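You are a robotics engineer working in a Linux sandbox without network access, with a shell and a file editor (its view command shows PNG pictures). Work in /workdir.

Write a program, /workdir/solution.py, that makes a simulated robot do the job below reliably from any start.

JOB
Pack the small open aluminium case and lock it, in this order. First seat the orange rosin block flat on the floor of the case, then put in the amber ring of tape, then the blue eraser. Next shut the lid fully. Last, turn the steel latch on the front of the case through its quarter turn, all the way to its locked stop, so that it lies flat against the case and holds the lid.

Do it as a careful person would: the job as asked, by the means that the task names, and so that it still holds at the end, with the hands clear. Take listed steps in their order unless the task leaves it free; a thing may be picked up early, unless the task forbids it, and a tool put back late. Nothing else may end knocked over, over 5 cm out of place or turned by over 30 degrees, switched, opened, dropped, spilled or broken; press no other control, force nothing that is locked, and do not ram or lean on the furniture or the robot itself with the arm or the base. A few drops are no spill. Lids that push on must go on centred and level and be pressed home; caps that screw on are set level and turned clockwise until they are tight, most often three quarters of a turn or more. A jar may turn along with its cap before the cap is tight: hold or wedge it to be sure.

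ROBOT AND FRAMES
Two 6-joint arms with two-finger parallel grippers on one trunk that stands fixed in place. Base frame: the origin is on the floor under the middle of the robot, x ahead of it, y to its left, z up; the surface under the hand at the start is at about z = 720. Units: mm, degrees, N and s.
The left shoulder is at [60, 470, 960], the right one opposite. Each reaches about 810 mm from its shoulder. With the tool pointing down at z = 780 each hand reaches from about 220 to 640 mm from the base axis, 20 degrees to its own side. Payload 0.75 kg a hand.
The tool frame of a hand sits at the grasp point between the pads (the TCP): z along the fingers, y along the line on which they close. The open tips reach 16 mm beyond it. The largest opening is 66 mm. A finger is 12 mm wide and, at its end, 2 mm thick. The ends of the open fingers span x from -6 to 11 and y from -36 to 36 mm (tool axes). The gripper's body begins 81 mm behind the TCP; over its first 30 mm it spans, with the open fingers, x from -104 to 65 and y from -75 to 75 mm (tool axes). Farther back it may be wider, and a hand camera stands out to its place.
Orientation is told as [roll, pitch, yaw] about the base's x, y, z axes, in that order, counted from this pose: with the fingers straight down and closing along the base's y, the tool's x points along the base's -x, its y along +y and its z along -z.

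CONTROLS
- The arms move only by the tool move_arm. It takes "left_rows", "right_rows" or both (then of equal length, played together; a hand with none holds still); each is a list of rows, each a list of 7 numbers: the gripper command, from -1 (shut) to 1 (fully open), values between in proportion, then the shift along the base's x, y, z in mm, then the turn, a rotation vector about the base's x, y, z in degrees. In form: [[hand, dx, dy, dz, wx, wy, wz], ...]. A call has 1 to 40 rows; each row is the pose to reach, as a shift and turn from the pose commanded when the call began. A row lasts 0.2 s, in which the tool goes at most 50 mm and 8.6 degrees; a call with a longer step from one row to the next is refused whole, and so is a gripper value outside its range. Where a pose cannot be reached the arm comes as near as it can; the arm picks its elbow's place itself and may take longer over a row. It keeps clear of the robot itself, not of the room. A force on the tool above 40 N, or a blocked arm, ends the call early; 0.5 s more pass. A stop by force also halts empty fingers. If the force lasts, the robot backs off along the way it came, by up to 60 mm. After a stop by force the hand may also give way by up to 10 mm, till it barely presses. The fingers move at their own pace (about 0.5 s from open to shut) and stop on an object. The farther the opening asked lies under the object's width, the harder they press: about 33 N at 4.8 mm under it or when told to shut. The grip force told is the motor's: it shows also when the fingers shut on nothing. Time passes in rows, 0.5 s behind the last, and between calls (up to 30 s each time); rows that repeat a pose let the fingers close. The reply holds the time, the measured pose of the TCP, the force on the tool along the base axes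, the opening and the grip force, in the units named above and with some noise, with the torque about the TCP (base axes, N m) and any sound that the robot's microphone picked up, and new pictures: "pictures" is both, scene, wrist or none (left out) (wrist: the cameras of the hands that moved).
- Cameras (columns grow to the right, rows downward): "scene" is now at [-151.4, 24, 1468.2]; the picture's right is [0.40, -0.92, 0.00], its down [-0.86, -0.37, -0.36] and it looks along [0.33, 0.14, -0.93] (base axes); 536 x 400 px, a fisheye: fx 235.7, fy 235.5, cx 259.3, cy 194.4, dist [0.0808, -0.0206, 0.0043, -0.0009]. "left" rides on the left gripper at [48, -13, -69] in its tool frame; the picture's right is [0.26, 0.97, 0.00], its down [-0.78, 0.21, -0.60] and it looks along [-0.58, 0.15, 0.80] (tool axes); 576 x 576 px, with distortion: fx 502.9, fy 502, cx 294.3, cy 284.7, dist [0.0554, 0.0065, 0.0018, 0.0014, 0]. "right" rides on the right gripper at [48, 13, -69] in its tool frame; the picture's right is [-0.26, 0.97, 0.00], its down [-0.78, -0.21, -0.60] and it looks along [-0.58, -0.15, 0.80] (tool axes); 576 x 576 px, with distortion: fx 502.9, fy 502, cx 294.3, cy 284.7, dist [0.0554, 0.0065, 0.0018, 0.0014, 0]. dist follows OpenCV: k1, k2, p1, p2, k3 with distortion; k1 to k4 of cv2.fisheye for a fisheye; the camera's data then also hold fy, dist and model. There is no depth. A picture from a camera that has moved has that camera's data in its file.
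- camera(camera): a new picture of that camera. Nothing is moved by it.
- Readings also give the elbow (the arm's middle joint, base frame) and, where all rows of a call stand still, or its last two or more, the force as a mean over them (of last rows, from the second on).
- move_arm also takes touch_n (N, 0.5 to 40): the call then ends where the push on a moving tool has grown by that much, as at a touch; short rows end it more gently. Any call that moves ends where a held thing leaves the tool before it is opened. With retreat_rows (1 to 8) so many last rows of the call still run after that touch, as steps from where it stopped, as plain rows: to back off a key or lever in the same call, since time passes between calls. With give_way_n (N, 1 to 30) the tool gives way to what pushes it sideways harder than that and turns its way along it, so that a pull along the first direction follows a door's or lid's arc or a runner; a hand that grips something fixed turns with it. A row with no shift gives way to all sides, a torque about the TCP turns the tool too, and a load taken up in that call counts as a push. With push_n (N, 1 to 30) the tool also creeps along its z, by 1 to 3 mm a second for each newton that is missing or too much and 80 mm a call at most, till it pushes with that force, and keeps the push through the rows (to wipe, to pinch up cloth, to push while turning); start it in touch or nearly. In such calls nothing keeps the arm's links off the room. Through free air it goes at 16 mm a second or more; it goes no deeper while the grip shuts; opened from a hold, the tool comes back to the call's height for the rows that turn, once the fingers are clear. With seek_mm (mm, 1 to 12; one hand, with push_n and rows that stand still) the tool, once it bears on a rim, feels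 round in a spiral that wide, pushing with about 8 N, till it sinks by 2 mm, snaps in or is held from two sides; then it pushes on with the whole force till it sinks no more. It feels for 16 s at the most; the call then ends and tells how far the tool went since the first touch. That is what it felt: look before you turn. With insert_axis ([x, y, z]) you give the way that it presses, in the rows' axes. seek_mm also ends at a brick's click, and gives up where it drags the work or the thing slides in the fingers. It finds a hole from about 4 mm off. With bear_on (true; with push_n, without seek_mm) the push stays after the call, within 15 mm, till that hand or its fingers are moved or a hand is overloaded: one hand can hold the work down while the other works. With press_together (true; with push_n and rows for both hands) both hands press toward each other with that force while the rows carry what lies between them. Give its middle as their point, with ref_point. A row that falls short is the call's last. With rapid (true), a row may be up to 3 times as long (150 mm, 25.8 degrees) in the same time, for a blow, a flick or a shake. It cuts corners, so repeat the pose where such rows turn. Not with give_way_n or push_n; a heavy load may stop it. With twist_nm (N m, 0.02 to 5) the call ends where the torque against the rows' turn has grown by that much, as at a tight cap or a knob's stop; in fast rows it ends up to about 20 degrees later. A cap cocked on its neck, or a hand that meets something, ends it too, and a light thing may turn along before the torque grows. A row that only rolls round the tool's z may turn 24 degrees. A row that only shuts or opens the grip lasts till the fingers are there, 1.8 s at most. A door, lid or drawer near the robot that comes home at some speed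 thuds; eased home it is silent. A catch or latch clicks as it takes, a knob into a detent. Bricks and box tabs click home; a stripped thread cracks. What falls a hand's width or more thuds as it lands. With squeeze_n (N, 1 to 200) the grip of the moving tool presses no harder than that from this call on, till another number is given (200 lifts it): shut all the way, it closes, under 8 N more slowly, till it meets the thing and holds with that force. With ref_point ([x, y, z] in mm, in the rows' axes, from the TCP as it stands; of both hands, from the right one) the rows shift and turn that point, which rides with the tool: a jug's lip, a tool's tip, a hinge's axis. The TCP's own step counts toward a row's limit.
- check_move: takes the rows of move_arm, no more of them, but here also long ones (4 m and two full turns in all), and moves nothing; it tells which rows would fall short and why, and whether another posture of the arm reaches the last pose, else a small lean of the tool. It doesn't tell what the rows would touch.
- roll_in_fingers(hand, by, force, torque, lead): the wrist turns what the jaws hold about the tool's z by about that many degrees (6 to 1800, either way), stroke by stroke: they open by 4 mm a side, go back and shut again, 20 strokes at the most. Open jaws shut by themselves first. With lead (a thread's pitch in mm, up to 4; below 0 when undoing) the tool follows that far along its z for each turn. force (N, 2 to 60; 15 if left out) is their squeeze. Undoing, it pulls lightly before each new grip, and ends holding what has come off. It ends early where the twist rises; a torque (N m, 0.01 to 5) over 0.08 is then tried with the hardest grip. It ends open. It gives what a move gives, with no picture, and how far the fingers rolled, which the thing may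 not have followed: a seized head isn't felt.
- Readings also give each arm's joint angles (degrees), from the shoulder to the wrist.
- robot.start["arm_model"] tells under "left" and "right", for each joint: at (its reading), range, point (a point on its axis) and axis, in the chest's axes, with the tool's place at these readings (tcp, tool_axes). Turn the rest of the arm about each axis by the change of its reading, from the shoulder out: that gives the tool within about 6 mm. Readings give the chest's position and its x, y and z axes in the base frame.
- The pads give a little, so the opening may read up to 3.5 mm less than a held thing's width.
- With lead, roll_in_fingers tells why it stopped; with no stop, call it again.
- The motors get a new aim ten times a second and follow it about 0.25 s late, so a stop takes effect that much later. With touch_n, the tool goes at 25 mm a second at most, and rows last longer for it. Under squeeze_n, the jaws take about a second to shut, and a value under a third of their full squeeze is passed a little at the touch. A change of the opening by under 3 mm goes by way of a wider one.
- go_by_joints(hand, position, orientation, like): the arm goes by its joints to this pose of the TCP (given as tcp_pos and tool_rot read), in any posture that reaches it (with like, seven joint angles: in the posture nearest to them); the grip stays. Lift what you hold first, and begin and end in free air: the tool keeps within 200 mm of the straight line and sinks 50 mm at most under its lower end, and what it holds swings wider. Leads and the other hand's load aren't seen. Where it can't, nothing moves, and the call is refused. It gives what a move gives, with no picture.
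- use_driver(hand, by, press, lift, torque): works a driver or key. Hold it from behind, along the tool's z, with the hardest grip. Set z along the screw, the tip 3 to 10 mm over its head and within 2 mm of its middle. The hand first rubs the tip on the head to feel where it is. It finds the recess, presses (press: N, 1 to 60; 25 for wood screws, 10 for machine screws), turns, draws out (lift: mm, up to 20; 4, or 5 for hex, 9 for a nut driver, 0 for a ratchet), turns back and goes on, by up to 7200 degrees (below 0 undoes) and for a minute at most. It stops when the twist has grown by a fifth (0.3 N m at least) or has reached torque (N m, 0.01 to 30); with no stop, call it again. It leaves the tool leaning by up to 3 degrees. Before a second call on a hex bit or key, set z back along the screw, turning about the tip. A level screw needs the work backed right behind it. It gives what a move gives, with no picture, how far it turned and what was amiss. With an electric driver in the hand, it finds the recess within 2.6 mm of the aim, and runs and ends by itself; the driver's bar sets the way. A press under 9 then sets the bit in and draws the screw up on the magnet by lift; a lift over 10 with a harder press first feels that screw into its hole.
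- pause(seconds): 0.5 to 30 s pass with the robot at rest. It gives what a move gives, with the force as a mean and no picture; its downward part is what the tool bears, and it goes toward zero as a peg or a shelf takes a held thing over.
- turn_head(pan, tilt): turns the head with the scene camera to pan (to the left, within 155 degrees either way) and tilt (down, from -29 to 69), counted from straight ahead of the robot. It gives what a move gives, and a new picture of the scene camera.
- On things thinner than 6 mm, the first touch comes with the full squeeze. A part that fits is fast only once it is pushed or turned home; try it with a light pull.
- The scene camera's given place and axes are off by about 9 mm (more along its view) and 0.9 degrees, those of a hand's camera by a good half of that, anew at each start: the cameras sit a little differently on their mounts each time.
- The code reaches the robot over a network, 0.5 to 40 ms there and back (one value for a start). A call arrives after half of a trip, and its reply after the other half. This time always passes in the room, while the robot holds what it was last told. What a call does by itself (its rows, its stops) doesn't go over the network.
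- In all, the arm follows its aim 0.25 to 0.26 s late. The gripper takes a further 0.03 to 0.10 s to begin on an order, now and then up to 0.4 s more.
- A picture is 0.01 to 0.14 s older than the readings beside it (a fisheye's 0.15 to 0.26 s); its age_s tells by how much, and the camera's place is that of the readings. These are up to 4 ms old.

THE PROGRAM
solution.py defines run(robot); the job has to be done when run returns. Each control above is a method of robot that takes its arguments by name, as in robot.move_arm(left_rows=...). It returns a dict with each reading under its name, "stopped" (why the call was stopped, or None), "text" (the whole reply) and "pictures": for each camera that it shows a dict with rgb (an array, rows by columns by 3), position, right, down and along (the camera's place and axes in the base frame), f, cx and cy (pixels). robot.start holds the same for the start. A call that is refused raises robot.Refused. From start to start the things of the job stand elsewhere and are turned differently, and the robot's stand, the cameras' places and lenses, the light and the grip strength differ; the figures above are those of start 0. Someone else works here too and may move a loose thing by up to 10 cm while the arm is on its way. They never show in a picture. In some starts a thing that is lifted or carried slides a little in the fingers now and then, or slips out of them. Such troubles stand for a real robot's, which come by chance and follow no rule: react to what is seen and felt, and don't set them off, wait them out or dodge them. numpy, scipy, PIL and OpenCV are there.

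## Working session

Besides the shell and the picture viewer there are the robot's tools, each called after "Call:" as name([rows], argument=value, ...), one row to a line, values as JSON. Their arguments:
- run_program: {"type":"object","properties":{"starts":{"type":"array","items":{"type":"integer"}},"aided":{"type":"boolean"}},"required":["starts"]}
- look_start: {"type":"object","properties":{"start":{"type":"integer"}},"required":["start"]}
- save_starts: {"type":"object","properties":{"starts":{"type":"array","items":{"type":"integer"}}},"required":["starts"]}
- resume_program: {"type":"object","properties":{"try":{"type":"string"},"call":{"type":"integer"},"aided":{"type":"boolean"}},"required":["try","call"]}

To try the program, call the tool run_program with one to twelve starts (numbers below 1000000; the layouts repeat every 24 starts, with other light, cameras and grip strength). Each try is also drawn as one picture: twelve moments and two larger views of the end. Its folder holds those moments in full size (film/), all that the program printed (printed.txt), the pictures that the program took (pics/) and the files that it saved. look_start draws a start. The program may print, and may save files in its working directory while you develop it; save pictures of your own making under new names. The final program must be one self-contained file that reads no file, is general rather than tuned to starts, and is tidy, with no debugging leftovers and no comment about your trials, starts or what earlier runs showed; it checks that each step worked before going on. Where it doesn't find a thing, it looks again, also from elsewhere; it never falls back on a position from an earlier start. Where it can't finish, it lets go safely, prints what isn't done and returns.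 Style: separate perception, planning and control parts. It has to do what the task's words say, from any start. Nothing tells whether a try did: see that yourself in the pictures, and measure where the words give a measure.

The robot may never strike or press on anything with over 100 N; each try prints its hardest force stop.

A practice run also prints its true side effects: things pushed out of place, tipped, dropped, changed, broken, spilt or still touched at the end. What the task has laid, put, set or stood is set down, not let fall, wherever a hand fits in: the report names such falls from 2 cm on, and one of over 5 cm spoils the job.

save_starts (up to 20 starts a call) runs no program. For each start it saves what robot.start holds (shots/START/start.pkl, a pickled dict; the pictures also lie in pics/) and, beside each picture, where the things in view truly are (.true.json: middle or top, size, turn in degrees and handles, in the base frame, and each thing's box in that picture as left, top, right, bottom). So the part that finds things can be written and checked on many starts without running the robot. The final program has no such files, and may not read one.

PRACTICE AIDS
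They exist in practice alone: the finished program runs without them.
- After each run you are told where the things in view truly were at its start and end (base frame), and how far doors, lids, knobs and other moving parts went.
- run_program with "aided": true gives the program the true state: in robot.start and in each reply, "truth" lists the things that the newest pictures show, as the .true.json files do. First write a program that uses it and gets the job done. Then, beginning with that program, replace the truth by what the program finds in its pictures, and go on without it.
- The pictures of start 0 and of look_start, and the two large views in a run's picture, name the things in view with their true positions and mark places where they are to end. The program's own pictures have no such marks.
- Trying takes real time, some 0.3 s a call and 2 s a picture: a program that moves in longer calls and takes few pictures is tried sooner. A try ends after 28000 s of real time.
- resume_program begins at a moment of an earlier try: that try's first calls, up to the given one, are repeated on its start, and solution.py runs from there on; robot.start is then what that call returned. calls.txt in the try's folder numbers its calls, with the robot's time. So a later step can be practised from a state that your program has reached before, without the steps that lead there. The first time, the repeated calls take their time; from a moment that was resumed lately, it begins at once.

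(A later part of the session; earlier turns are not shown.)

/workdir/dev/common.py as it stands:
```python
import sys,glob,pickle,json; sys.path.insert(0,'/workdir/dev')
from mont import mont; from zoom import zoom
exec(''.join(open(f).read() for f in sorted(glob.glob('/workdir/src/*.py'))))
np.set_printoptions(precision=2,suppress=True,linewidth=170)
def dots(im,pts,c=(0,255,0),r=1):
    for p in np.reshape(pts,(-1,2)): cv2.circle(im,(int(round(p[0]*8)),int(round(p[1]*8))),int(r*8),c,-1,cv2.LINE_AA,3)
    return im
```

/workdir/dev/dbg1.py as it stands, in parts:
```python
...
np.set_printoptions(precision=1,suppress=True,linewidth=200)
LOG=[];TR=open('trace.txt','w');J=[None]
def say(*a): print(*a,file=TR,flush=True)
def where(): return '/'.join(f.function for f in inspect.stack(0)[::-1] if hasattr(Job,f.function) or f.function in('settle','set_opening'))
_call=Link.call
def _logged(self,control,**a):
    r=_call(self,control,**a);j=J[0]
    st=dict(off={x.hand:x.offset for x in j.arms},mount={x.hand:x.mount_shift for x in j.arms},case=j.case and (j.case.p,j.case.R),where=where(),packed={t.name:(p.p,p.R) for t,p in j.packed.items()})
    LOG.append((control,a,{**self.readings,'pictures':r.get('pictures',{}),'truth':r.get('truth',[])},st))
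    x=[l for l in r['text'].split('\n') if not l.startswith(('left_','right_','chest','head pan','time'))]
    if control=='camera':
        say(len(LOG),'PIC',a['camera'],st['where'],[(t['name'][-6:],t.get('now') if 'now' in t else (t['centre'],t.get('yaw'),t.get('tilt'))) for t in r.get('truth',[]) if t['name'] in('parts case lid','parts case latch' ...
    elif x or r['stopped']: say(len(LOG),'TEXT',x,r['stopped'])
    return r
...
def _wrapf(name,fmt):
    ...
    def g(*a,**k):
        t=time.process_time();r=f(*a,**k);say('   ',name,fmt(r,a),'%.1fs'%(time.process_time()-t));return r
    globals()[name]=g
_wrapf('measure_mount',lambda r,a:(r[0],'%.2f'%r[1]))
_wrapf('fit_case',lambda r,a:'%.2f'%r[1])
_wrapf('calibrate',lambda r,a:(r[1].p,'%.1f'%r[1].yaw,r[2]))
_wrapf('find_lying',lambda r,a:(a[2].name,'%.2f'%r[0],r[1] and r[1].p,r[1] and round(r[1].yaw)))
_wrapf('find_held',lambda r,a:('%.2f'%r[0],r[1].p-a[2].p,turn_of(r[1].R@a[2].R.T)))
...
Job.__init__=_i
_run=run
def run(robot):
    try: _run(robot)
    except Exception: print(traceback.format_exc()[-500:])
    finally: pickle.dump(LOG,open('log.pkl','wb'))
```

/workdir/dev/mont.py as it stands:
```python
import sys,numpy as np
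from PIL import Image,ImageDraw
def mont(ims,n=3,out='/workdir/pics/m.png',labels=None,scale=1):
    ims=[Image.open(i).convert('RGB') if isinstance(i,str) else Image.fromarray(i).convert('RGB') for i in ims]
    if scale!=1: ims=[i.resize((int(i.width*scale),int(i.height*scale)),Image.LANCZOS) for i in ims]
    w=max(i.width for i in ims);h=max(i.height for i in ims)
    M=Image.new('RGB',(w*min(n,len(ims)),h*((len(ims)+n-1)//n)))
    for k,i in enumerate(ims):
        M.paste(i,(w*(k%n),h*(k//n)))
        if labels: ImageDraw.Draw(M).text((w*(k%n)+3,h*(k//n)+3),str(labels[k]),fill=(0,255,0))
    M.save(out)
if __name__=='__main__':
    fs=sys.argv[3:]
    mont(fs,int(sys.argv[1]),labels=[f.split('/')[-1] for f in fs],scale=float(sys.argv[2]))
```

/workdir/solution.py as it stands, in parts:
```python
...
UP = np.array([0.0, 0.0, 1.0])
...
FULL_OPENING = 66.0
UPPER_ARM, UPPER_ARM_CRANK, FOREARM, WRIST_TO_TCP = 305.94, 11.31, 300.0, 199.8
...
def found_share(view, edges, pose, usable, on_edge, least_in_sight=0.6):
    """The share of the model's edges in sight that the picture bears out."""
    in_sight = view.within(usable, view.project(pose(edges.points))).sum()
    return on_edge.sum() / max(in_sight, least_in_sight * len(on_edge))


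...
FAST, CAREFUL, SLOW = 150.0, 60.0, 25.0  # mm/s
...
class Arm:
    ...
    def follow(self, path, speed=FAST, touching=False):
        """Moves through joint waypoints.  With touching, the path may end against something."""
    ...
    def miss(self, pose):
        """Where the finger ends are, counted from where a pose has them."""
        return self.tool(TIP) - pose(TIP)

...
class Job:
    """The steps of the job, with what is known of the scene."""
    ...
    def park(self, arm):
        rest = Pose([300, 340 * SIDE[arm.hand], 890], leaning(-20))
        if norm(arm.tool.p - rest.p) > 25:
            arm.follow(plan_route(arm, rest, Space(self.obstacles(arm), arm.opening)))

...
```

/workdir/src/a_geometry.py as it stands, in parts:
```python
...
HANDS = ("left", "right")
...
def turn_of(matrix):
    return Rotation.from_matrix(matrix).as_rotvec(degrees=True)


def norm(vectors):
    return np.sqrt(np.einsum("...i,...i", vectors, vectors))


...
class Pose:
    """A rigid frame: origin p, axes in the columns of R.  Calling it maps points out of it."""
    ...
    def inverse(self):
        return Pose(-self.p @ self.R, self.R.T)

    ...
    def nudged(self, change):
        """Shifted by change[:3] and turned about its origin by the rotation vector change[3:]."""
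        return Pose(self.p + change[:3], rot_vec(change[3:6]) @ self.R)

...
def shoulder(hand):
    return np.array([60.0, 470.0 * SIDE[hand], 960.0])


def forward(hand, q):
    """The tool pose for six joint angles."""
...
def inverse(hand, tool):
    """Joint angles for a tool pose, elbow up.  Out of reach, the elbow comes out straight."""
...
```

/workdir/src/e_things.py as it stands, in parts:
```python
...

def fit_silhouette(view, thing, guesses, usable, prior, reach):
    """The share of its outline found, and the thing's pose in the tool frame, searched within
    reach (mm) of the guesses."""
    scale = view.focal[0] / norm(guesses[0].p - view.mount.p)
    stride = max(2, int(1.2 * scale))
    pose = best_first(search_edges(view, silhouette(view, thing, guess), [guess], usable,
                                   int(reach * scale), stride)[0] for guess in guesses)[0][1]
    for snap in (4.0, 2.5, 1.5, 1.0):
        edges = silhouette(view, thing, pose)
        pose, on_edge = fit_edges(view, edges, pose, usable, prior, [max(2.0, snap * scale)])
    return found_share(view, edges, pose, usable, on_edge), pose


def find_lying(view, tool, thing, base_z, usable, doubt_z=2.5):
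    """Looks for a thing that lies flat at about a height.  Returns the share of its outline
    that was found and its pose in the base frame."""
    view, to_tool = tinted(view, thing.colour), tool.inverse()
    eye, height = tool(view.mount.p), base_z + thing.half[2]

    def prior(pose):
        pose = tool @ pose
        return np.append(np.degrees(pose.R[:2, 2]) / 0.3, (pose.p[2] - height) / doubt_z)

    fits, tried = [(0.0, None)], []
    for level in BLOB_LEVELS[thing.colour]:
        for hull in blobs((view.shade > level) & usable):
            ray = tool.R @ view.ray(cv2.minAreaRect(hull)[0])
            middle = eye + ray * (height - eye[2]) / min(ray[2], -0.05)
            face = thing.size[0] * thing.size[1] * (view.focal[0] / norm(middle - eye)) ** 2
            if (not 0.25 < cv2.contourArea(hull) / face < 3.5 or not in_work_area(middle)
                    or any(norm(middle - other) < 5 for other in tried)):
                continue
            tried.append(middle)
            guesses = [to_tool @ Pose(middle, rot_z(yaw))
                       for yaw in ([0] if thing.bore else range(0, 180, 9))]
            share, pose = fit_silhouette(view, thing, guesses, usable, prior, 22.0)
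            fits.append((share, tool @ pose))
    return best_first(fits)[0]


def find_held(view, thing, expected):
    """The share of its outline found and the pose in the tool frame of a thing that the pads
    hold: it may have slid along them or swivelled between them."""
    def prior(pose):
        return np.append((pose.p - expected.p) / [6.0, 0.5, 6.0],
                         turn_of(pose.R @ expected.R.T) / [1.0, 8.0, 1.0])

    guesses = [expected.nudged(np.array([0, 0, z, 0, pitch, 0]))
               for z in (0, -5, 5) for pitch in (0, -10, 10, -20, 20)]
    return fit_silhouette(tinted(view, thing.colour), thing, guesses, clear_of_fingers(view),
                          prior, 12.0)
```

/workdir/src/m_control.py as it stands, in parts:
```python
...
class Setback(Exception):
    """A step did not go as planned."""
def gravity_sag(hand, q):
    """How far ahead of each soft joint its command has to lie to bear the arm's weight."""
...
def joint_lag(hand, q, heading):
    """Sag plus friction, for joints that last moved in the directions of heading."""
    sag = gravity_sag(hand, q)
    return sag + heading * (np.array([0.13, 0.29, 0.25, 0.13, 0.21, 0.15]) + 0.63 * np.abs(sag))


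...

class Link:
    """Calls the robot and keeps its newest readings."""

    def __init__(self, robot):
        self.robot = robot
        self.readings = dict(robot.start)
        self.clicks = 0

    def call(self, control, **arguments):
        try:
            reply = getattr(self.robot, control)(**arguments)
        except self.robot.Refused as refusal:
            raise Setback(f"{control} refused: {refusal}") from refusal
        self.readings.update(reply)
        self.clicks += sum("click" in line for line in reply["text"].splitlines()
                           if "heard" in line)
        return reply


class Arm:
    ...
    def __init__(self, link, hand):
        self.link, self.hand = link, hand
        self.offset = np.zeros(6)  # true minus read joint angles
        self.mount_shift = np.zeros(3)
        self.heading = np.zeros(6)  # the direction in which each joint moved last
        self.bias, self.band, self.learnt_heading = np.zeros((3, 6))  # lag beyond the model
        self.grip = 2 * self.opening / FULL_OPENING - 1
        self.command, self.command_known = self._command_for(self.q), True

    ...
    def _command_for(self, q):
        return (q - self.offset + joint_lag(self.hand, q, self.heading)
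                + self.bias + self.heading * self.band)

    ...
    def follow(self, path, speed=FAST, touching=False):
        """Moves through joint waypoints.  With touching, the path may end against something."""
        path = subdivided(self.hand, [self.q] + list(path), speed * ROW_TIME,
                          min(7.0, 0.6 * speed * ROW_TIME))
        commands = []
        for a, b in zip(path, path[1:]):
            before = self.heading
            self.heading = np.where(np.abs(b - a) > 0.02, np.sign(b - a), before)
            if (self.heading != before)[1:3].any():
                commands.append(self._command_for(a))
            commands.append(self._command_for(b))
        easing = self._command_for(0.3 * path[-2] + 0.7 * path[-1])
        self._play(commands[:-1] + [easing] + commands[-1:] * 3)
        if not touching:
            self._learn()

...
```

```bash
cd /workdir && grep -v "0.00', None" runs/010_start0/trace.txt | cut -c1-250; python3 - <<'E'
import pickle
L=pickle.load(open('/workdir/runs/010_start0/log.pkl','rb'))
for c,a,r,s in L[-14:]: print(c,r['right_ft_force'],r['right_joint angles'],r['right_gripper_force'])
E
```

```text
1 TEXT ["left joints allow a turn about the tool's z of: [190.0, -150.0]"] None
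1 4s l measure_mounts/park to [292.2 340.  875.8] miss [-0.4  0.8 -4.4] w 66.0
2 TEXT ["right joints allow a turn about the tool's z of: [150.0, -190.0]"] None
2 7s r measure_mounts/park to [ 292.2 -340.   875.8] miss [ 1.6  0.  -1.4] w 66.0
3 PIC left measure_mounts [(' block', ([426.0, -242.0, 728.0], 169.0, 0)), ('e roll', ([271.0, -17.0, 726.0], 30.0, 0)), ('eraser', ([267.0, 97.0, 724.0], -7.0, 0)), ('se lid', 100.0), (' latch', 80.0), ('s case', ([470.0, 0.0, 745.0], -90.0, 0))]
    measure_mount (array([-2.5,  0.1,  2.6]), '0.93') 0.2s
4 PIC right measure_mounts [(' block', ([426.0, -242.0, 728.0], 169.0, 0)), ('e roll', ([271.0, -17.0, 726.0], 30.0, 0)), ('eraser', ([267.0, 97.0, 724.0], -7.0, 0)), ('se lid', 100.0), ('s case', ([470.0, 0.0, 745.0], -90.0, 0))]
    measure_mount (array([ 3.9, -2.8, -2.9]), '0.71') 0.3s
5 TEXT ["right joints allow a turn about the tool's z of: [140.0, -200.0]"] None
5 10s r measure_mounts/travel to [ 293.8 -280.   859.5] miss [-0.7 -1.7 -0.2] w 66.0
6 PIC right measure_mounts [(' block', ([426.0, -242.0, 728.0], 169.0, 0)), ('e roll', ([271.0, -17.0, 726.0], 30.0, 0)), ('eraser', ([267.0, 97.0, 724.0], -7.0, 0)), ('se lid', 100.0), ('s case', ([470.0, 0.0, 745.0], -90.0, 0))]
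    measure_mount (array([ 3.9, -2.8, -2.9]), '0.71') 0.3s
7 TEXT ["right joints allow a turn about the tool's z of: [140.0, -200.0]"] None
7 12s r measure_mounts/travel to [ 293.1 -221.7  844.2] miss [-1.5  0.5  0.1] w 66.0
8 PIC right measure_mounts [(' block', ([426.0, -242.0, 728.0], 169.0, 0)), ('e roll', ([271.0, -17.0, 726.0], 30.0, 0)), ('eraser', ([267.0, 97.0, 724.0], -7.0, 0)), ('se lid', 100.0), ('s case', ([470.0, 0.0, 745.0], -90.0, 0))]
    measure_mount (array([ 3.9, -2.8, -2.8]), '0.71') 0.3s
9 TEXT ["right joints allow a turn about the tool's z of: [130.0, -210.0]"] None
9 14s r measure_mounts/travel to [ 291.6 -161.2  829.3] miss [ 1.2 -1.6  0.4] w 66.0
10 PIC right measure_mounts [(' block', ([426.0, -242.0, 728.0], 169.0, 0)), ('e roll', ([271.0, -17.0, 726.0], 30.0, 0)), ('eraser', ([267.0, 97.0, 724.0], -7.0, 0)), ('se lid', 100.0), ('s case', ([470.0, 0.0, 745.0], -90.0, 0))]
    measure_mount (array([ 3.9, -2.8, -2.9]), '0.71') 0.3s
11 TEXT ["right joints allow a turn about the tool's z of: [150.0, -190.0]"] None
11 17s r calibrate_arms/search_case/look_at/travel/park to [ 292.2 -340.   875.8] miss [1.4 0.7 0.4] w 66.0
12 TEXT ["left joints allow a turn about the tool's z of: [240.0, -100.0]"] None
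12 21s l calibrate_arms/search_case/look_at/travel to [269.5 -33.  955.9] miss [-1.  -0.1  4.2] w 66.0
13 PIC left calibrate_arms/search_case/look_at [(' block', ([426.0, -242.0, 728.0], 169.0, 0)), ('e roll', ([271.0, -17.0, 726.0], 30.0, 0)), ('eraser', ([267.0, 97.0, 724.0], -7.0, 0)), ('se lid', 100.0), (' latch', 80.0), ('s case', ([470.0, 0.0, 7
    fit_case 0.88 3.9s
    calibrate (array([472.7,  -2.2, 720. ]), '0.2', array([0.3])) 0.0s
14 TEXT ["left joints allow a turn about the tool's z of: [230.0, -110.0]"] None
14 36s l calibrate_arms/sight_case/look_at/travel to [353.3 -28.7 883.6] miss [-0.6  2.1  2.2] w 66.0
15 PIC left calibrate_arms/sight_case/look_at [(' block', ([426.0, -242.0, 728.0], 169.0, 0)), ('e roll', ([271.0, -17.0, 726.0], 30.0, 0)), ('eraser', ([267.0, 97.0, 724.0], -7.0, 0)), ('se lid', 100.0), (' latch', 80.0), ('s case', ([470.0, 0.0, 74
    fit_case 0.92 0.8s
    calibrate (array([472.3,  -1.5, 720. ]), '0.3', array([0.6, 0.4])) 0.0s
16 TEXT ["left joints allow a turn about the tool's z of: [180.0, -160.0]"] None
16 40s l calibrate_arms/sight_case/look_at/travel to [391.   45.2 848. ] miss [-1.1  0.4 -0.2] w 66.0
17 PIC left calibrate_arms/sight_case/look_at [(' block', ([426.0, -242.0, 728.0], 169.0, 0)), ('e roll', ([271.0, -17.0, 726.0], 30.0, 0)), ('eraser', ([267.0, 97.0, 724.0], -7.0, 0)), ('se lid', 100.0), (' latch', 80.0), ('s case', ([470.0, 0.0, 74
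    fit_case 0.89 0.9s
    calibrate (array([471.8,  -1.5, 720. ]), '0.4', array([1.1, 0.5, 1.4])) 0.1s
18 TEXT ["left joints allow a turn about the tool's z of: [250.0, -90.0]"] None
18 44s l calibrate_arms/sight_case/look_at/travel to [395.7 -33.2 811.2] miss [ 0.8  1.9 -0.7] w 66.0
19 PIC left calibrate_arms/sight_case/look_at [(' block', ([426.0, -242.0, 728.0], 169.0, 0)), ('e roll', ([271.0, -17.0, 726.0], 30.0, 0)), ('eraser', ([267.0, 97.0, 724.0], -7.0, 0)), ('se lid', 100.0), (' latch', 80.0), ('s case', ([470.0, 0.0, 74
    fit_case 0.90 1.1s
    calibrate (array([471.5,  -1.4, 720. ]), '0.3', array([1.2, 0.5, 1.4, 0.9])) 0.1s
20 TEXT ["left joints allow a turn about the tool's z of: [190.0, -150.0]"] None
20 49s l calibrate_arms/sight_case/look_at/travel/park to [292.2 340.  875.8] miss [-2.2 -0.4 -2.4] w 66.0
21 TEXT ["right joints allow a turn about the tool's z of: [110.0, -240.0]"] None
21 53s r calibrate_arms/sight_case/look_at/travel to [353.5  16.9 875.7] miss [-1.4  2.8 -2. ] w 66.0
22 PIC right calibrate_arms/sight_case/look_at [(' block', ([426.0, -242.0, 728.0], 169.0, 0)), ('e roll', ([271.0, -17.0, 726.0], 30.0, 0)), ('eraser', ([267.0, 97.0, 724.0], -7.0, 0)), ('se lid', 100.0), (' latch', 80.0), ('s case', ([470.0, 0.0, 7
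    fit_case 0.86 5.1s
    calibrate (array([471.7,  -1.1, 720. ]), '0.3', array([1.2, 0.5, 1.4, 0.9, 0.2])) 0.1s
23 TEXT ["right joints allow a turn about the tool's z of: [160.0, -180.0]"] None
23 61s r calibrate_arms/sight_case/look_at/travel to [396.6 -50.8 840.9] miss [1.4 1.3 1.2] w 66.0
24 PIC right calibrate_arms/sight_case/look_at [(' block', ([426.0, -242.0, 728.0], 169.0, 0)), ('e roll', ([271.0, -17.0, 726.0], 30.0, 0)), ('eraser', ([267.0, 97.0, 724.0], -7.0, 0)), ('se lid', 100.0), (' latch', 80.0), ('s case', ([470.0, 0.0, 7
    fit_case 0.87 0.9s
    calibrate (array([471.7,  -1.2, 720. ]), '0.3', array([1.2, 0.5, 1.4, 0.9, 0.8, 0.9])) 0.1s
25 TEXT ["right joints allow a turn about the tool's z of: [90.0, -250.0]"] None
25 65s r calibrate_arms/sight_case/look_at/travel to [399.1  24.6 805.3] miss [-0.9  0.8  1.2] w 66.0
26 PIC right calibrate_arms/sight_case/look_at [(' block', ([426.0, -242.0, 728.0], 169.0, 0)), ('e roll', ([271.0, -17.0, 726.0], 30.0, 0)), ('eraser', ([267.0, 97.0, 724.0], -7.0, 0)), ('se lid', 100.0), (' latch', 80.0), ('s case', ([470.0, 0.0, 7
    fit_case 0.88 1.0s
    calibrate (array([470.8,  -2.2, 720. ]), '0.1', array([1.2, 0.5, 1.4, 0.9, 0.5, 1.2, 0.7])) 0.1s
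27 TEXT ["right joints allow a turn about the tool's z of: [150.0, -190.0]"] None
27 71s r survey/look_at/travel/park to [ 292.2 -340.   875.8] miss [-0.1 -0.6 -2.8] w 66.0
28 TEXT ["left joints allow a turn about the tool's z of: [240.0, -100.0]"] None
28 75s l survey/look_at/travel to [233.2 -35.5 922.1] miss [-1.9 -0.3  2.4] w 66.0
29 PIC left survey/look_at [(' block', ([426.0, -242.0, 728.0], 169.0, 0)), ('e roll', ([271.0, -17.0, 726.0], 30.0, 0)), ('eraser', ([267.0, 97.0, 724.0], -7.0, 0)), ('se lid', 100.0), (' latch', 80.0), ('s case', ([470.0, 0.0, 745.0], -90.0, 0))]
    find_lying ('rosin block', '0.20', array([270.2, -16.2, 728.1]), 92) 0.3s
    find_lying ('ring of tape', '0.75', array([271.4, -19.2, 726.1]), -2) 0.0s
    find_lying ('eraser', '0.85', array([267.1,  95.3, 723.4]), 174) 0.9s
30 TEXT ["left joints allow a turn about the tool's z of: [190.0, -150.0]"] None
30 81s l survey/look_at/travel/park to [292.2 340.  875.8] miss [ 3.8  2.2 -1.1] w 66.0
31 TEXT ["right joints allow a turn about the tool's z of: [120.0, -220.0]"] None
31 84s r survey/look_at/travel to [ 265.5 -110.3  928.2] miss [-2.3 -1.1 -0.8] w 66.0
32 PIC right survey/look_at [(' block', ([426.0, -242.0, 728.0], 169.0, 0)), ('e roll', ([271.0, -17.0, 726.0], 30.0, 0)), ('eraser', ([267.0, 97.0, 724.0], -7.0, 0)), ('se lid', 100.0), (' latch', 80.0), ('s case', ([470.0, 0.0, 745.0], -90.0, 0))]
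    find_lying ('rosin block', '0.84', array([ 427.6, -244.6,  726.6]), 79) 0.4s
    find_lying ('ring of tape', '0.88', array([270.6, -18.9, 726. ]), -22) 0.1s
    find_lying ('eraser', '0.67', array([ 173.2, -165.2,  724.1]), 90) 0.7s
33 TEXT ["right joints allow a turn about the tool's z of: [30.0, -320.0]"] None
33 92s r pack/close_in/travel to [ 431.3 -225.1  780.6] miss [ 2.4  0.5 -0.9] w 66.0
34 PIC right pack/close_in [(' block', ([426.0, -242.0, 728.0], 169.0, 0)), ('e roll', ([271.0, -17.0, 726.0], 30.0, 0)), ('eraser', ([267.0, 97.0, 724.0], -7.0, 0)), ('se lid', 100.0), (' latch', 80.0), ('s case', ([470.0, 0.0, 745.0], -90.0, 0))]
    find_lying ('rosin block', '0.96', array([ 422.7, -245. ,  726.4]), 79) 0.5s
    find_lying ('ring of tape', '0.19', array([ 423.7, -231.2,  726.3]), 31) 0.1s
    find_lying ('eraser', '0.48', array([ 483.8, -249.2,  724. ]), 90) 0.3s
35 TEXT ["right joints allow a turn about the tool's z of: [30.0, -320.0]"] None
35 97s r pack/close_in/travel to [ 426.4 -225.6  780.4] miss [ 0.1 -1.   3.5] w 66.0
36 PIC right pack/close_in [(' block', ([426.0, -242.0, 728.0], 169.0, 0)), ('e roll', ([271.0, -17.0, 726.0], 30.0, 0)), ('eraser', ([267.0, 97.0, 724.0], -7.0, 0)), ('se lid', 100.0), (' latch', 80.0), ('s case', ([470.0, 0.0, 745.0], -90.0, 0))]
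    find_lying ('rosin block', '0.98', array([ 422.6, -245.4,  726.3]), 79) 0.4s
    find_lying ('ring of tape', '0.31', array([ 424.3, -233.6,  726.1]), 23) 0.1s
    find_lying ('eraser', '0.53', array([ 483.4, -263.4,  724.1]), 90) 0.2s
37 TEXT ["right joints allow a turn about the tool's z of: [30.0, -320.0]"] None
38 TEXT ["right joints allow a turn about the tool's z of: [20.0, -320.0]"] None
38 101s r pack/take to [ 423.7 -239.5  742.1] miss [0.  1.1 4.7] w 54.1
39 TEXT ["right joints allow a turn about the tool's z of: [20.0, -320.0]"] None
39 102s r pack/take/settle to [ 423.7 -239.5  742.1] miss [-1.3 -1.9 -1.4] w 54.1
40 TEXT ["right joints allow a turn about the tool's z of: [20.0, -320.0]"] None
40 104s r pack/take/settle to [ 423.7 -239.5  742.1] miss [2.1 1.8 2. ] w 54.1
41 TEXT ["right joints allow a turn about the tool's z of: [20.0, -320.0]"] None
41 105s r pack/take/settle to [ 423.7 -239.5  742.1] miss [-0.5 -0.8 -0.4] w 54.1
42 TEXT ["right joints allow a turn about the tool's z of: [20.0, -320.0]"] None
42 107s r pack/take to [ 422.6 -245.4  725.8] miss [-0.4  0.2 -0.1] w 54.1
43 TEXT ["right joints allow a turn about the tool's z of: [20.0, -320.0]"] None
44 TEXT ["right joints allow a turn about the tool's z of: [20.0, -320.0]"] None
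45 TEXT ["right joints allow a turn about the tool's z of: [30.0, -320.0]"] None
45 112s r pack/take to [ 422.6 -245.4  757.8] miss [-1.5  2.8 -2.1] w 34.8
46 PIC right pack/set_down/in_hand [(' block', ([423.0, -239.0, 759.0], 169.0, 1)), ('e roll', ([271.0, -17.0, 726.0], 30.0, 0)), ('eraser', ([267.0, 97.0, 724.0], -7.0, 0)), ('se lid', 100.0), (' latch', 80.0), ('s case', ([470.0, 0.0, 745.0], -90.0
    find_held ('0.99', array([ 0.4, -0.3, -1.4]), array([ 0.5,  0.1, -0.3])) 0.1s
47 TEXT ["right joints allow a turn about the tool's z of: [120.0, -230.0]", 'stops so far: 1, the hardest at 40 N', 'stopped in row 31 (right hand): the force on the tool passed its limit at 40 N (the readings are from after the stop); the commanded
47 119s r pack/set_down/travel to [474.2  -2.2 796.3] miss [-0.3 -0.   2.1] w 34.8
camera [-15.3, -11.5, 3.3] [38.6, 42.4, 0.0, 79.0, -11.3, 75.0, 145.6] 0.0
move_arm [16.6, 12.3, -5.4] [39.0, 40.3, 0.0, 82.1, -11.4, 73.3, 146.1] 0.1
camera [16.6, 12.3, -5.4] [39.0, 40.3, 0.0, 82.1, -11.4, 73.3, 146.1] 0.1
move_arm [17.1, 12.4, -6.6] [39.0, 40.0, 0.0, 82.2, -11.5, 73.3, 146.2] 0.1
move_arm [3.6, 3.6, 4.2] [38.2, 43.3, 0.0, 85.0, -12.3, 67.9, 146.4] 0.1
move_arm [-1.5, 0.1, 4.8] [38.0, 44.1, 0.0, 85.0, -12.3, 67.7, 146.7] 0.0
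move_arm [1.9, 0.7, -7.1] [38.0, 43.6, 0.0, 84.8, -12.3, 67.2, 146.7] 0.1
move_arm [2.3, 0.6, 3.5] [38.1, 44.0, 0.0, 84.9, -12.4, 67.7, 146.7] 0.1
move_arm [6.1, 5.1, 3.6] [37.6, 45.4, 0.0, 85.9, -12.6, 65.2, 147.1] 0.1
move_arm [4.7, 4.9, 5.2] [37.5, 45.4, 0.0, 85.9, -12.6, 65.2, 147.3] 32.6
move_arm [1.0, 3.2, 6.2] [37.5, 45.4, 0.0, 85.9, -12.6, 65.2, 147.3] 33.1
move_arm [14.0, 10.6, -8.5] [37.5, 41.7, 0.0, 86.0, -11.3, 68.6, 146.0] 32.8
camera [14.0, 10.6, -8.5] [37.5, 41.7, 0.0, 86.0, -11.3, 68.6, 146.0] 32.8
move_arm [-0.3, 0.4, 0.5] [51.9, 63.0, 0.0, 33.5, -10.7, 75.2, 54.7] 33.3
```

```bash
cd /workdir && cat > dev/g1.py <<'E'
from common import *
import matplotlib; matplotlib.use('Agg'); import matplotlib.pyplot as plt
E
cat > dev/g1.py <<'E'
from common import *
def jac(h,q):
    T=forward(h,q);return np.array([[*((U:=forward(h,q+d)).p-T.p)/1000/np.radians(.01),*turn_of(U.R@T.R.T)/.01] for d in np.eye(6)*.01]).T
if __name__=='__main__':
  for D in sorted(glob.glob('runs/00[6-9]*')+glob.glob('runs/01*')):
    L=pickle.load(open(D+'/log.pkl','rb'))
    for h in HANDS:
        R=[]
        for e in L:
            r=[x for x in (e if isinstance(e,tuple) else e.values()) if isinstance(x,dict) and h+'_ft_force' in x]
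            r=r[0] if r else e
            if h+'_ft_force' not in r: continue
            q=np.delete(r[h+'_joint angles'],2);t=jac(h,q).T@np.r_[r[h+'_ft_force'],r[h+'_torque']]
            R.append(np.r_[t,joint_lag(h,q,1)-gravity_sag(h,q)])
        R=np.array(R);print(D[5:],h[0],'tau95',np.percentile(abs(R[:,:6]),95,axis=0),'per band',np.percentile(abs(R[:,:6])/R[:,6:],95,axis=0))
E
python3 dev/g1.py
```

```text
006_start1 l tau95 [1.13 2.37 6.14 0.37 4.09 0.1 ] per band [ 8.7   1.85 13.57  2.74 19.03  0.69]
006_start1 r tau95 [1.01 1.81 5.61 0.32 3.83 0.09] per band [ 7.73  1.47 12.51  2.46 17.26  0.61]
006_start13 l tau95 [1.28 2.47 6.44 0.35 4.47 0.11] per band [ 9.83  2.09 14.42  2.45 20.19  0.75]
006_start13 r tau95 [1.07 2.75 6.64 0.47 4.39 0.11] per band [ 8.21  2.09 14.71  3.25 19.76  0.71]
006_start7 l tau95 [1.03 2.34 5.68 0.29 3.89 0.09] per band [ 7.95  2.01 12.67  2.04 17.67  0.62]
006_start7 r tau95 [0.99 1.78 5.39 0.34 3.85 0.11] per band [ 7.6   1.44 12.19  2.44 17.95  0.71]
006_start9 l tau95 [0.97 2.74 6.6  0.42 3.91 0.11] per band [ 7.47  2.89 14.97  2.93 18.33  0.72]
006_start9 r tau95 [0.93 2.56 6.18 0.32 4.47 0.1 ] per band [ 7.17  2.18 13.74  2.45 20.55  0.66]
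007_start0 l tau95 [0.74 2.33 1.9  0.2  0.51 0.1 ] per band [5.67 2.41 4.59 1.37 2.4  0.66]
007_start0 r tau95 [4.28 2.82 4.51 0.68 3.52 0.1 ] per band [32.94  2.46  9.8   4.39 16.21  0.65]
008_start0 l tau95 [0.71 1.45 1.3  0.28 0.73 0.07] per band [5.44 1.4  3.33 1.89 3.05 0.48]
008_start0 r tau95 [2.6  5.24 5.21 1.33 4.04 0.12] per band [20.02  4.16 11.58  8.22 17.77  0.82]
009_start0 l tau95 [1.59 3.04 5.01 0.67 3.51 0.05] per band [12.19  3.24 12.52  4.35 14.51  0.35]
009_start0 r tau95 [0.28 0.61 3.41 0.23 1.91 0.06] per band [2.12 0.81 7.97 1.79 9.08 0.43]
010_start0 l tau95 [1.47 2.63 6.3  0.29 5.38 0.07] per band [11.29  1.96 13.5   2.16 25.16  0.45]
010_start0 r tau95 [1.55 3.39 7.49 0.61 5.53 0.07] per band [11.89  2.69 16.1   4.18 25.53  0.47]
```

```bash
cd /workdir && cat > dev/g2.py <<'E'
from g1 import *
st=pickle.load(open('shots/0/start.pkl','rb'))
L=pickle.load(open('runs/010_start0/log.pkl','rb'))[:-1]
for h in HANDS:
    Q=lambda r: inverse(h,Pose(r[h+'_tcp_pos'],forward(h,np.delete(r[h+'_joint angles'],2)).R))
    q=Q(st);C=forward(h,q+joint_lag(h,q,0));A=[];B=[];F=[];LG=[]
    for c,a,r,_ in L:
        if h+'_rows' in a:
            C=C.nudged(np.array(a[h+'_rows'])[-1][1:]);q=Q(r);sag=gravity_sag(h,q);lag=inverse(h,C)-q-sag;band=joint_lag(h,q,1)-sag
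            M=np.linalg.inv(jac(h,q).T)[:3];A.append(M*lag);B.append(M*np.sign(lag)*band);F.append(r[h+'_ft_force']);LG.append(lag/band)
    F=np.ravel(F);print(h,'median |lag|/band',np.median(np.abs(LG),axis=0))
    for X in(A,B):
        X=np.vstack(X);k=np.linalg.lstsq(X,F,rcond=None)[0];print(k,np.std(F),np.std(X@k-F))
import itertools
for q3 in(30,35,40,45,50,60,80):
    q=np.array([50,82-(q3-11)/2-1,q3,-10,70,55.]);M=np.linalg.inv(jac(h,q).T)[:3];band=joint_lag(h,q,1)-gravity_sag(h,q)
    print(q3,round(norm(forward(h,q)([0,0,-199.8])-shoulder(h))),{(a,b,c):round(max(norm(M@(k*band*[s1,a,b,s4,c,0])) for s1 in(1,-1) for s4 in(1,-1))) for a,b,c in itertools.product((1,),(1,-1),(1,-1))})
E
python3 dev/g2.py
```

```text
left median |lag|/band [1.52 1.17 0.93 1.82 1.71 1.78]
[-2.33 -3.62 -0.22  5.08  1.95  3.06] 12.680529009951526 4.710805467420465
[-3.52 -3.78 -1.24  1.75  2.83  3.19] 12.680529009951526 2.9077473009438126
right median |lag|/band [1.15 0.85 1.12 2.82 1.2  1.  ]
[-1.19 -3.2  -1.03  4.78  4.11 -1.51] 9.762814772398958 5.722968384101611
[-2.77 -3.31 -2.52  8.4   3.95  0.99] 9.762814772398958 4.90055433818545
30 598 {(1, 1, 1): 18, (1, 1, -1): 34, (1, -1, 1): 64, (1, -1, -1): 81}
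35 593 {(1, 1, 1): 15, (1, 1, -1): 27, (1, -1, 1): 50, (1, -1, -1): 64}
40 587 {(1, 1, 1): 14, (1, 1, -1): 22, (1, -1, 1): 42, (1, -1, -1): 52}
45 580 {(1, 1, 1): 13, (1, 1, -1): 19, (1, -1, 1): 36, (1, -1, -1): 44}
50 572 {(1, 1, 1): 12, (1, 1, -1): 17, (1, -1, 1): 31, (1, -1, -1): 39}
60 552 {(1, 1, 1): 11, (1, 1, -1): 14, (1, -1, 1): 25, (1, -1, -1): 31}
80 500 {(1, 1, 1): 11, (1, 1, -1): 11, (1, -1, 1): 18, (1, -1, -1): 22}
```

```bash
cd /workdir && cat > dev/e8.py <<'E'
def run(robot):
    job=Job(robot);L,A=job.arms
    for a in job.arms: job.park(a)
    for a in (A,L):
        def Q(q3,dz=0):
            q2=88-11.3-(q3-11.3)/2+dz;return np.array([64,q2,q3,0,165-q2-q3,60.])
        F=lambda:int(norm(np.array(job.link.readings[a.hand+'_ft_force'])))
        a.follow([Q(70,-5)]);o=[]
        for q3 in(58,50,45,40,36,32,36,42,50,60):
            try: a.follow([Q(q3)],SLOW);o.append('%d:%d'%(a.q[2],F()))
            except Setback as e: o.append('%d:STOP%s'%(a.q[2],a.miss(forward(a.hand,Q(q3))).round()))
        print(a.hand[0],*o)
        try: job.park(a)
        except Setback as e: print('stuck');return
E
cat src/*.py dev/e8.py > solution.py
```

```text
(no output)
```

Call:
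run_program(starts=[0,1,7], aided=true)

```text
start 0: the program ran to its end; ended at 62 s after 26 calls; force stops 0; side effects: none; picture: runs/011_start0/film.png
truly, at the start (base frame, mm): rosin block middle [426.0, -242.0, 728.0], turned 169.0 degrees; parts case top [470.0, 0.0, 723.0], turned -90.0 degrees; amber tape roll middle [271.0, -17.0, 726.0], turned 30.0 degrees; blue eraser middle [267.0, 97.0, 724.0], turned -7.0 degrees; parts case lid middle [537.0, 0.0, 805.0], turned to 100.0 degrees (shut 0.0, open 100.0); parts case latch middle [415.0, 0.0, 743.0], turned to 80.0 degrees (shut 0.0, open 80.0); parts case handle middle [554.0, 0.0, 817.0], turned to 0.0 degrees (shut 0.0, open 178.0); aluminium parts case middle [470.0, 0.0, 745.0], turned -90.0 degrees; navy curtain middle [574.0, -482.0, 1033.0], its own corners [[554.0, -649.0, 153.0], [583.0, -308.0, 154.0], [587.0, -305.0, 1910.0], [569.0, -650.0, 1910.0]], 2% lying open
truly, at the end (base frame, mm): rosin block middle [426.0, -242.0, 728.0], turned 169.0 degrees; parts case top [470.0, 0.0, 723.0], turned -90.0 degrees; amber tape roll middle [271.0, -17.0, 726.0], turned 30.0 degrees; blue eraser middle [267.0, 97.0, 724.0], turned -7.0 degrees; parts case lid middle [537.0, 0.0, 805.0], turned to 100.0 degrees (shut 0.0, open 100.0); parts case latch middle [415.0, 0.0, 743.0], turned to 80.0 degrees (shut 0.0, open 80.0); steel parts dish middle [540.0, 455.0, 728.0], turned 90.0 degrees; repair book cover middle [595.0, 338.0, 734.0], turned to -0.0 degrees (shut 0.0, open 180.0); repair book middle [595.0, 338.0, 727.0], turned 86.0 degrees; navy curtain middle [574.0, -482.0, 1033.0], its own corners [[554.0, -649.0, 153.0], [583.0, -308.0, 154.0],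 [587.0, -305.0, 1910.0], [569.0, -650.0, 1910.0]], 2% lying open; heating mat plug middle [490.0, 640.0, 753.0], turned 90.0 degrees; glass screen guard middle [602.0, 171.0, 720.0], turned 142.0 degrees; aluminium parts case middle [470.0, 0.0, 745.0], turned -90.0 degrees; parts case handle middle [554.0, 0.0, 817.0], turned to 0.0 degrees (shut 0.0, open 178.0); toothpick pot cap middle [709.0, -226.0, 784.0], turned 90.0 degrees; white wiping rag middle [693.0, 213.0, 724.0], its own corners [[693.0, 114.0, 721.0], [629.0, 206.0, 721.0], [696.0, 307.0, 721.0], [631.0, 221.0, 723.0]], 58% lying open
truly, parts that move: parts case lid turns from 0 (shut) to 100 (open) degrees: 100 at the start, 100 to 100 on the way, 100 at the end; parts case latch turns from 0 (shut) to 80 (open) degrees: 80 at the start, 80 to 80 on the way, 80 at the end; parts case handle turns from 0 (shut) to 178 (open) degrees: 0 at the start, 0 to 0 on the way, 0 at the end; repair book cover turns from 0 (shut) to 180 (open) degrees: -0 at the start, -0 to -0 on the way, -0 at the end
r 58:26 49:15 45:31 39:34 35:35 31:35 36:39 42:37 50:33 59:29
l 57:21 49:28 45:29 39:31 36:32 31:32 37:22 42:37 48:32 59:28

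start 1: the program crashed; ended at 4 s after 2 calls; force stops 0; side effects: none; picture: runs/011_start1/film.png
truly, at the start (base frame, mm): rosin block middle [375.0, -84.0, 728.0], turned 167.0 degrees; parts case top [470.0, 0.0, 723.0], turned -90.0 degrees; amber tape roll middle [390.0, 49.0, 726.0], turned -16.0 degrees; blue eraser middle [397.0, 167.0, 724.0], turned 9.0 degrees; parts case lid middle [537.0, 0.0, 805.0], turned to 100.0 degrees (shut 0.0, open 100.0); parts case latch middle [415.0, 0.0, 743.0], turned to 80.0 degrees (shut 0.0, open 80.0); parts case handle middle [554.0, 0.0, 817.0], turned to 0.0 degrees (shut 0.0, open 178.0); aluminium parts case middle [470.0, 0.0, 745.0], turned -90.0 degrees; navy curtain middle [574.0, -482.0, 1033.0], its own corners [[554.0, -649.0, 153.0], [583.0, -308.0, 154.0], [587.0, -305.0, 1910.0], [569.0, -650.0, 1910.0]], 2% lying open; alcohol bottle cap middle [719.0, -152.0, 822.0], turned 72.0 degrees
truly, at the end (base frame, mm): rosin block middle [375.0, -84.0, 728.0], turned 167.0 degrees; parts case top [470.0, 0.0, 723.0], turned -90.0 degrees; amber tape roll middle [390.0, 49.0, 726.0], turned -16.0 degrees; blue eraser middle [397.0, 167.0, 724.0], turned 9.0 degrees; parts case lid middle [537.0, 0.0, 805.0], turned to 100.0 degrees (shut 0.0, open 100.0); parts case latch middle [415.0, 0.0, 743.0], turned to 80.0 degrees (shut 0.0, open 80.0); steel parts dish middle [540.0, 455.0, 728.0], turned 90.0 degrees; parts case handle middle [554.0, 0.0, 817.0], turned to 0.0 degrees (shut 0.0, open 178.0); repair book cover middle [595.0, 338.0, 734.0], turned to -0.0 degrees (shut 0.0, open 180.0); repair book middle [595.0, 338.0, 727.0], turned 86.0 degrees; aluminium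 parts case middle [470.0, 0.0, 745.0], turned -90.0 degrees; heating mat plug middle [490.0, 640.0, 753.0], turned 90.0 degrees; glass screen guard middle [602.0, 171.0, 720.0], turned 142.0 degrees; navy curtain middle [574.0, -482.0, 1033.0], its own corners [[554.0, -649.0, 153.0], [583.0, -308.0, 154.0], [587.0, -305.0, 1910.0], [569.0, -650.0, 1910.0]], 2% lying open; alcohol bottle cap middle [719.0, -152.0, 822.0], turned 72.0 degrees; white wiping rag middle [693.0, 213.0, 724.0], its own corners [[693.0, 114.0, 721.0], [629.0, 206.0, 721.0], [696.0, 307.0, 721.0], [631.0, 221.0, 723.0]], 58% lying open
truly, parts that move: parts case lid turns from 0 (shut) to 100 (open) degrees: 100 at the start, 100 to 100 on the way, 100 at the end; parts case latch turns from 0 (shut) to 80 (open) degrees: 80 at the start, 80 to 80 on the way, 80 at the end; parts case handle turns from 0 (shut) to 178 (open) degrees: 0 at the start, 0 to 0 on the way, 0 at the end; repair book cover turns from 0 (shut) to 180 (open) degrees: -0 at the start, -0 to -0 on the way, -0 at the end
Traceback (most recent call last):
  File "solution.py", line 954, in call
    reply = getattr(self.robot, control)(**arguments)
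Refused: 1.0060606060606063 is not a number from -1 to 1

The above exception was the direct cause of the following exception:

Traceback (most recent call last):
  File "solution.py", line 1349, in run
    for a in job.arms: job.park(a)
                       ~~~~~~~~^^^
  File "solution.py", line 1105, in park
    arm.follow(plan_route(arm, rest, Space(self.obstacles(arm), arm.opening)))
    ~~~~~~~~~~^^^^^^^^^^^^^^^^^^^^^^^^^^^^^^^^^^^^^^^^^^^^^^^^^^^^^^^^^^^^^^^^
  File "solution.py", line 1031, in follow
    self._play(commands[:-1] + [easing] + commands[-1:] * 3)
    ~~~~~~~~~~^^^^^^^^^^^^^^^^^^^^^^^^^^^^^^^^^^^^^^^^^^^^^^
  File "solution.py", line 1012, in _play
    reply = self.link.call("move_arm", **{self.hand + "_rows": rows}, **options)
  File "solution.py", line 956, in call
    raise Setback(f"{control} refused: {refusal}") from refusal
<run_path>.Setback: move_arm refused: 1.0060606060606063 is not a number from -1 to 1

start 7: the program crashed; ended at 0 s after 1 calls; force stops 0; side effects: none; picture: runs/011_start7/film.png
truly, at the start (base frame, mm): rosin block middle [294.0, -47.0, 728.0], turned 19.0 degrees; parts case top [470.0, 0.0, 723.0], turned -90.0 degrees; amber tape roll middle [341.0, 90.0, 726.0], turned -122.0 degrees; blue eraser middle [336.0, 177.0, 724.0], turned -9.0 degrees; parts case lid middle [537.0, 0.0, 805.0], turned to 100.0 degrees (shut 0.0, open 100.0); parts case latch middle [415.0, 0.0, 743.0], turned to 80.0 degrees (shut 0.0, open 80.0); aluminium parts case middle [470.0, 0.0, 745.0], turned -90.0 degrees; navy curtain middle [574.0, -482.0, 1033.0], its own corners [[554.0, -649.0, 153.0], [583.0, -308.0, 154.0], [587.0, -305.0, 1910.0], [569.0, -650.0, 1910.0]], 2% lying open; glass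 screen guard middle [602.0, 171.0, 720.0], turned 142.0 degrees; alcohol bottle cap middle [719.0, -152.0, 822.0], turned 72.0 degrees
truly, at the end (base frame, mm): rosin block middle [294.0, -47.0, 728.0], turned 19.0 degrees; parts case top [470.0, 0.0, 723.0], turned -90.0 degrees; amber tape roll middle [341.0, 90.0, 726.0], turned -122.0 degrees; blue eraser middle [336.0, 177.0, 724.0], turned -9.0 degrees; parts case lid middle [537.0, 0.0, 805.0], turned to 100.0 degrees (shut 0.0, open 100.0); parts case latch middle [415.0, 0.0, 743.0], turned to 80.0 degrees (shut 0.0, open 80.0); aluminium parts case middle [470.0, 0.0, 745.0], turned -90.0 degrees; navy curtain middle [574.0, -482.0, 1033.0], its own corners [[554.0, -649.0, 153.0], [583.0, -308.0, 154.0], [587.0, -305.0, 1910.0], [569.0, -650.0, 1910.0]], 2% lying open; glass screen guard middle [602.0, 171.0, 720.0], turned 142.0 degrees; alcohol bottle cap middle [719.0, -152.0, 822.0], turned 72.0 degrees
truly, parts that move: parts case lid turns from 0 (shut) to 100 (open) degrees: 100 at the start, 100 to 100 on the way, 100 at the end; parts case latch turns from 0 (shut) to 80 (open) degrees: 80 at the start, 80 to 80 on the way, 80 at the end
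Traceback (most recent call last):
  File "solution.py", line 954, in call
    reply = getattr(self.robot, control)(**arguments)
Refused: 1.0060606060606063 is not a number from -1 to 1

The above exception was the direct cause of the following exception:

Traceback (most recent call last):
  File "solution.py", line 1349, in run
    for a in job.arms: job.park(a)
                       ~~~~~~~~^^^
  File "solution.py", line 1105, in park
    arm.follow(plan_route(arm, rest, Space(self.obstacles(arm), arm.opening)))
    ~~~~~~~~~~^^^^^^^^^^^^^^^^^^^^^^^^^^^^^^^^^^^^^^^^^^^^^^^^^^^^^^^^^^^^^^^^
  File "solution.py", line 1031, in follow
    self._play(commands[:-1] + [easing] + commands[-1:] * 3)
    ~~~~~~~~~~^^^^^^^^^^^^^^^^^^^^^^^^^^^^^^^^^^^^^^^^^^^^^^
  File "solution.py", line 1012, in _play
    reply = self.link.call("move_arm", **{self.hand + "_rows": rows}, **options)
  File "solution.py", line 956, in call
    raise Setback(f"{control} refused: {refusal}") from refusal
<run_path>.Setback: move_arm refused: 1.0060606060606063 is not a number from -1 to 1
```

```bash
cd /workdir && python3 - <<'E'
m=open('src/m_control.py').read()
m=m.replace('''class Link:''','''def in_turns(hand, path, stretched):
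    """Near full stretch, the friction of a shoulder and an elbow that turn against each other
    reads as a force that can stop the robot.  Returns a path on which they take turns there,
    the one that lifts the hand first."""
    def bent(q, shoulder_angle, elbow_angle):
        wrist = forward(hand, [q[0], shoulder_angle, elbow_angle, *q[3:]])(-WRIST_TO_TCP * UP)
        axes = forward(hand, q).R
        return inverse(hand, Pose(wrist + axes[:, 2] * WRIST_TO_TCP, axes))

    result = [path[0]]
    for q in path[1:]:
        last = result[-1]
        step = q - last
        if min(q[2], last[2]) > stretched or step[1] * step[2] >= 0:
            result.append(q)
        elif abs(step[2]) < 0.7:
            result.append(bent(q, q[1] + step[2] / 2, last[2]))
        else:
            stairs = np.linspace(last, q, 2 + int(min(abs(step[2]), 2 * abs(step[1])) / 5))
            for a, b in zip(stairs, stairs[1:]):
                result += [bent((a + b) / 2, *np.minimum(a, b)[1:3]), b]
    return result


class Link:''')
m=m.replace("        self.grip = 2 * self.opening / FULL_OPENING - 1\n","        self.stretched = 58.0  # elbow angle below which shoulder and elbow take turns\n        self.grip = 1.0\n")
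m=m.replace('''        commands = []
        for a, b in zip(path, path[1:]):
            before = self.heading
            self.heading = np.where(np.abs(b - a) > 0.02, np.sign(b - a), before)
            if (self.heading != before)[1:3].any():
''','''        path, commands = in_turns(self.hand, path, self.stretched), []
        for a, b in zip(path, path[1:]):
            before, turning = self.heading, np.abs(b - a) > 0.02
            self.heading = np.where(turning, np.sign(b - a), before)
            if min(a[2], b[2]) <= self.stretched and self.heading[1] * self.heading[2] < 0:
                idle = 2 if turning[1] else 1
                self.heading[idle] = -0.6 * np.sign(self.heading[idle])
            if np.abs(self.heading - before)[1:3].max() > 0.5:
''')
m=m.replace('''                self.heading = np.zeros(6)
                self.command, self.command_known = self._command_for(self.q), False
''','''                self.heading = np.zeros(6)
                self.command, self.command_known = self._command_for(self.q), False
                self.stretched += 15 * ("force" in (reply["stopped"] or ""))
''')
open('src/m_control.py','w').write(m)

e=open('src/e_things.py').read()
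e=e.replace("def fit_silhouette(view, thing, guesses, usable, prior, reach):","def fit_silhouette(view, thing, guesses, usable, prior, reach, least_in_sight):")
e=e.replace("return found_share(view, edges, pose, usable, on_edge), pose","return found_share(view, edges, pose, usable, on_edge, least_in_sight), pose")
e=e.replace("usable, doubt_z=2.5):","usable, doubt_z=2.5, least_in_sight=0.95):").replace("usable, prior, 22.0)","usable, prior, 22.0, least_in_sight)").replace("prior, 12.0)","prior, 12.0, 0.45)")
open('src/e_things.py','w').write(e)

d=open('dev/dbg1.py').read()
d=d.replace("('left_','right_','chest','head pan','time')","('left','right','chest','head pan','time','stops so','pic')")
d=d.replace("""        say(len(LOG),'PIC',a['camera'],st['where'],[(t['name'][-6:],t.get('now') if 'now' in t else (t['centre'],t.get('yaw'),t.get('tilt'))) for t in r.get('truth',[]) if t['name'] in('parts case lid','parts case latch','aluminium parts case','rosin block','amber tape roll','blue eraser')])
    elif x or r['stopped']: say(len(LOG),'TEXT',x,r['stopped'])""","""        NM={'parts case lid':'lid','parts case latch':'latch','aluminium parts case':'case','rosin block':'rosin','amber tape roll':'tape','blue eraser':'eraser','parts case handle':'handle'}
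        now={NM[t['name']]:'%.0f'%(t['now']+.01) if 'now' in t else '%d,%d,%d y%d t%d'%(*t['centre'],t.get('yaw',0),t.get('tilt',0)) for t in r.get('truth',[]) if t['name'] in NM}
        say(len(LOG),'PIC',a['camera'][0],*['%s=%s;'%(k,v) for k,v in now.items() if TRUTH.get(k)!=v]);TRUTH.update(now)
    if x or r['stopped']: say(len(LOG),'TEXT',x)""")
d=d.replace("J=[None]","J=[None];TRUTH={}")
d=d.replace("def where(): return '/'.join(f.function for f in inspect.stack(0)[::-1] if hasattr(Job,f.function) or f.function in('settle','set_opening'))","def where(): return '/'.join([f.function for f in inspect.stack(0)[::-1] if (hasattr(Job,f.function) or f.function in('settle','set_opening')) and f.function not in('look_at','pack','sight_case')])")
d=d.replace("say('   ',name,fmt(r,a),'%.1fs'%(time.process_time()-t));return r","x=fmt(r,a);x and say('   ',name,*x);return r")
d=d.replace("lambda r,a:'%.2f'%r[1])","lambda r,a:['%.2f'%r[1]])").replace("lambda r,a:(a[2].name,'%.2f'%r[0]","lambda r,a:r[0]>.4 and (a[2].name,'%.2f'%r[0]")
d=d.replace("_run=run\n","""_run=run
def _si(self,*a): say('SETBACK',*a);Exception.__init__(self,*a)
Setback.__init__=_si
""").replace("print(traceback.format_exc()[-500:])","say(traceback.format_exc());print('EXC',traceback.format_exc()[-200:])")
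open('dev/dbg1.py','w').write(d)
E
cat src/*.py dev/dbg1.py > solution.py
```

```text
(no output)
```

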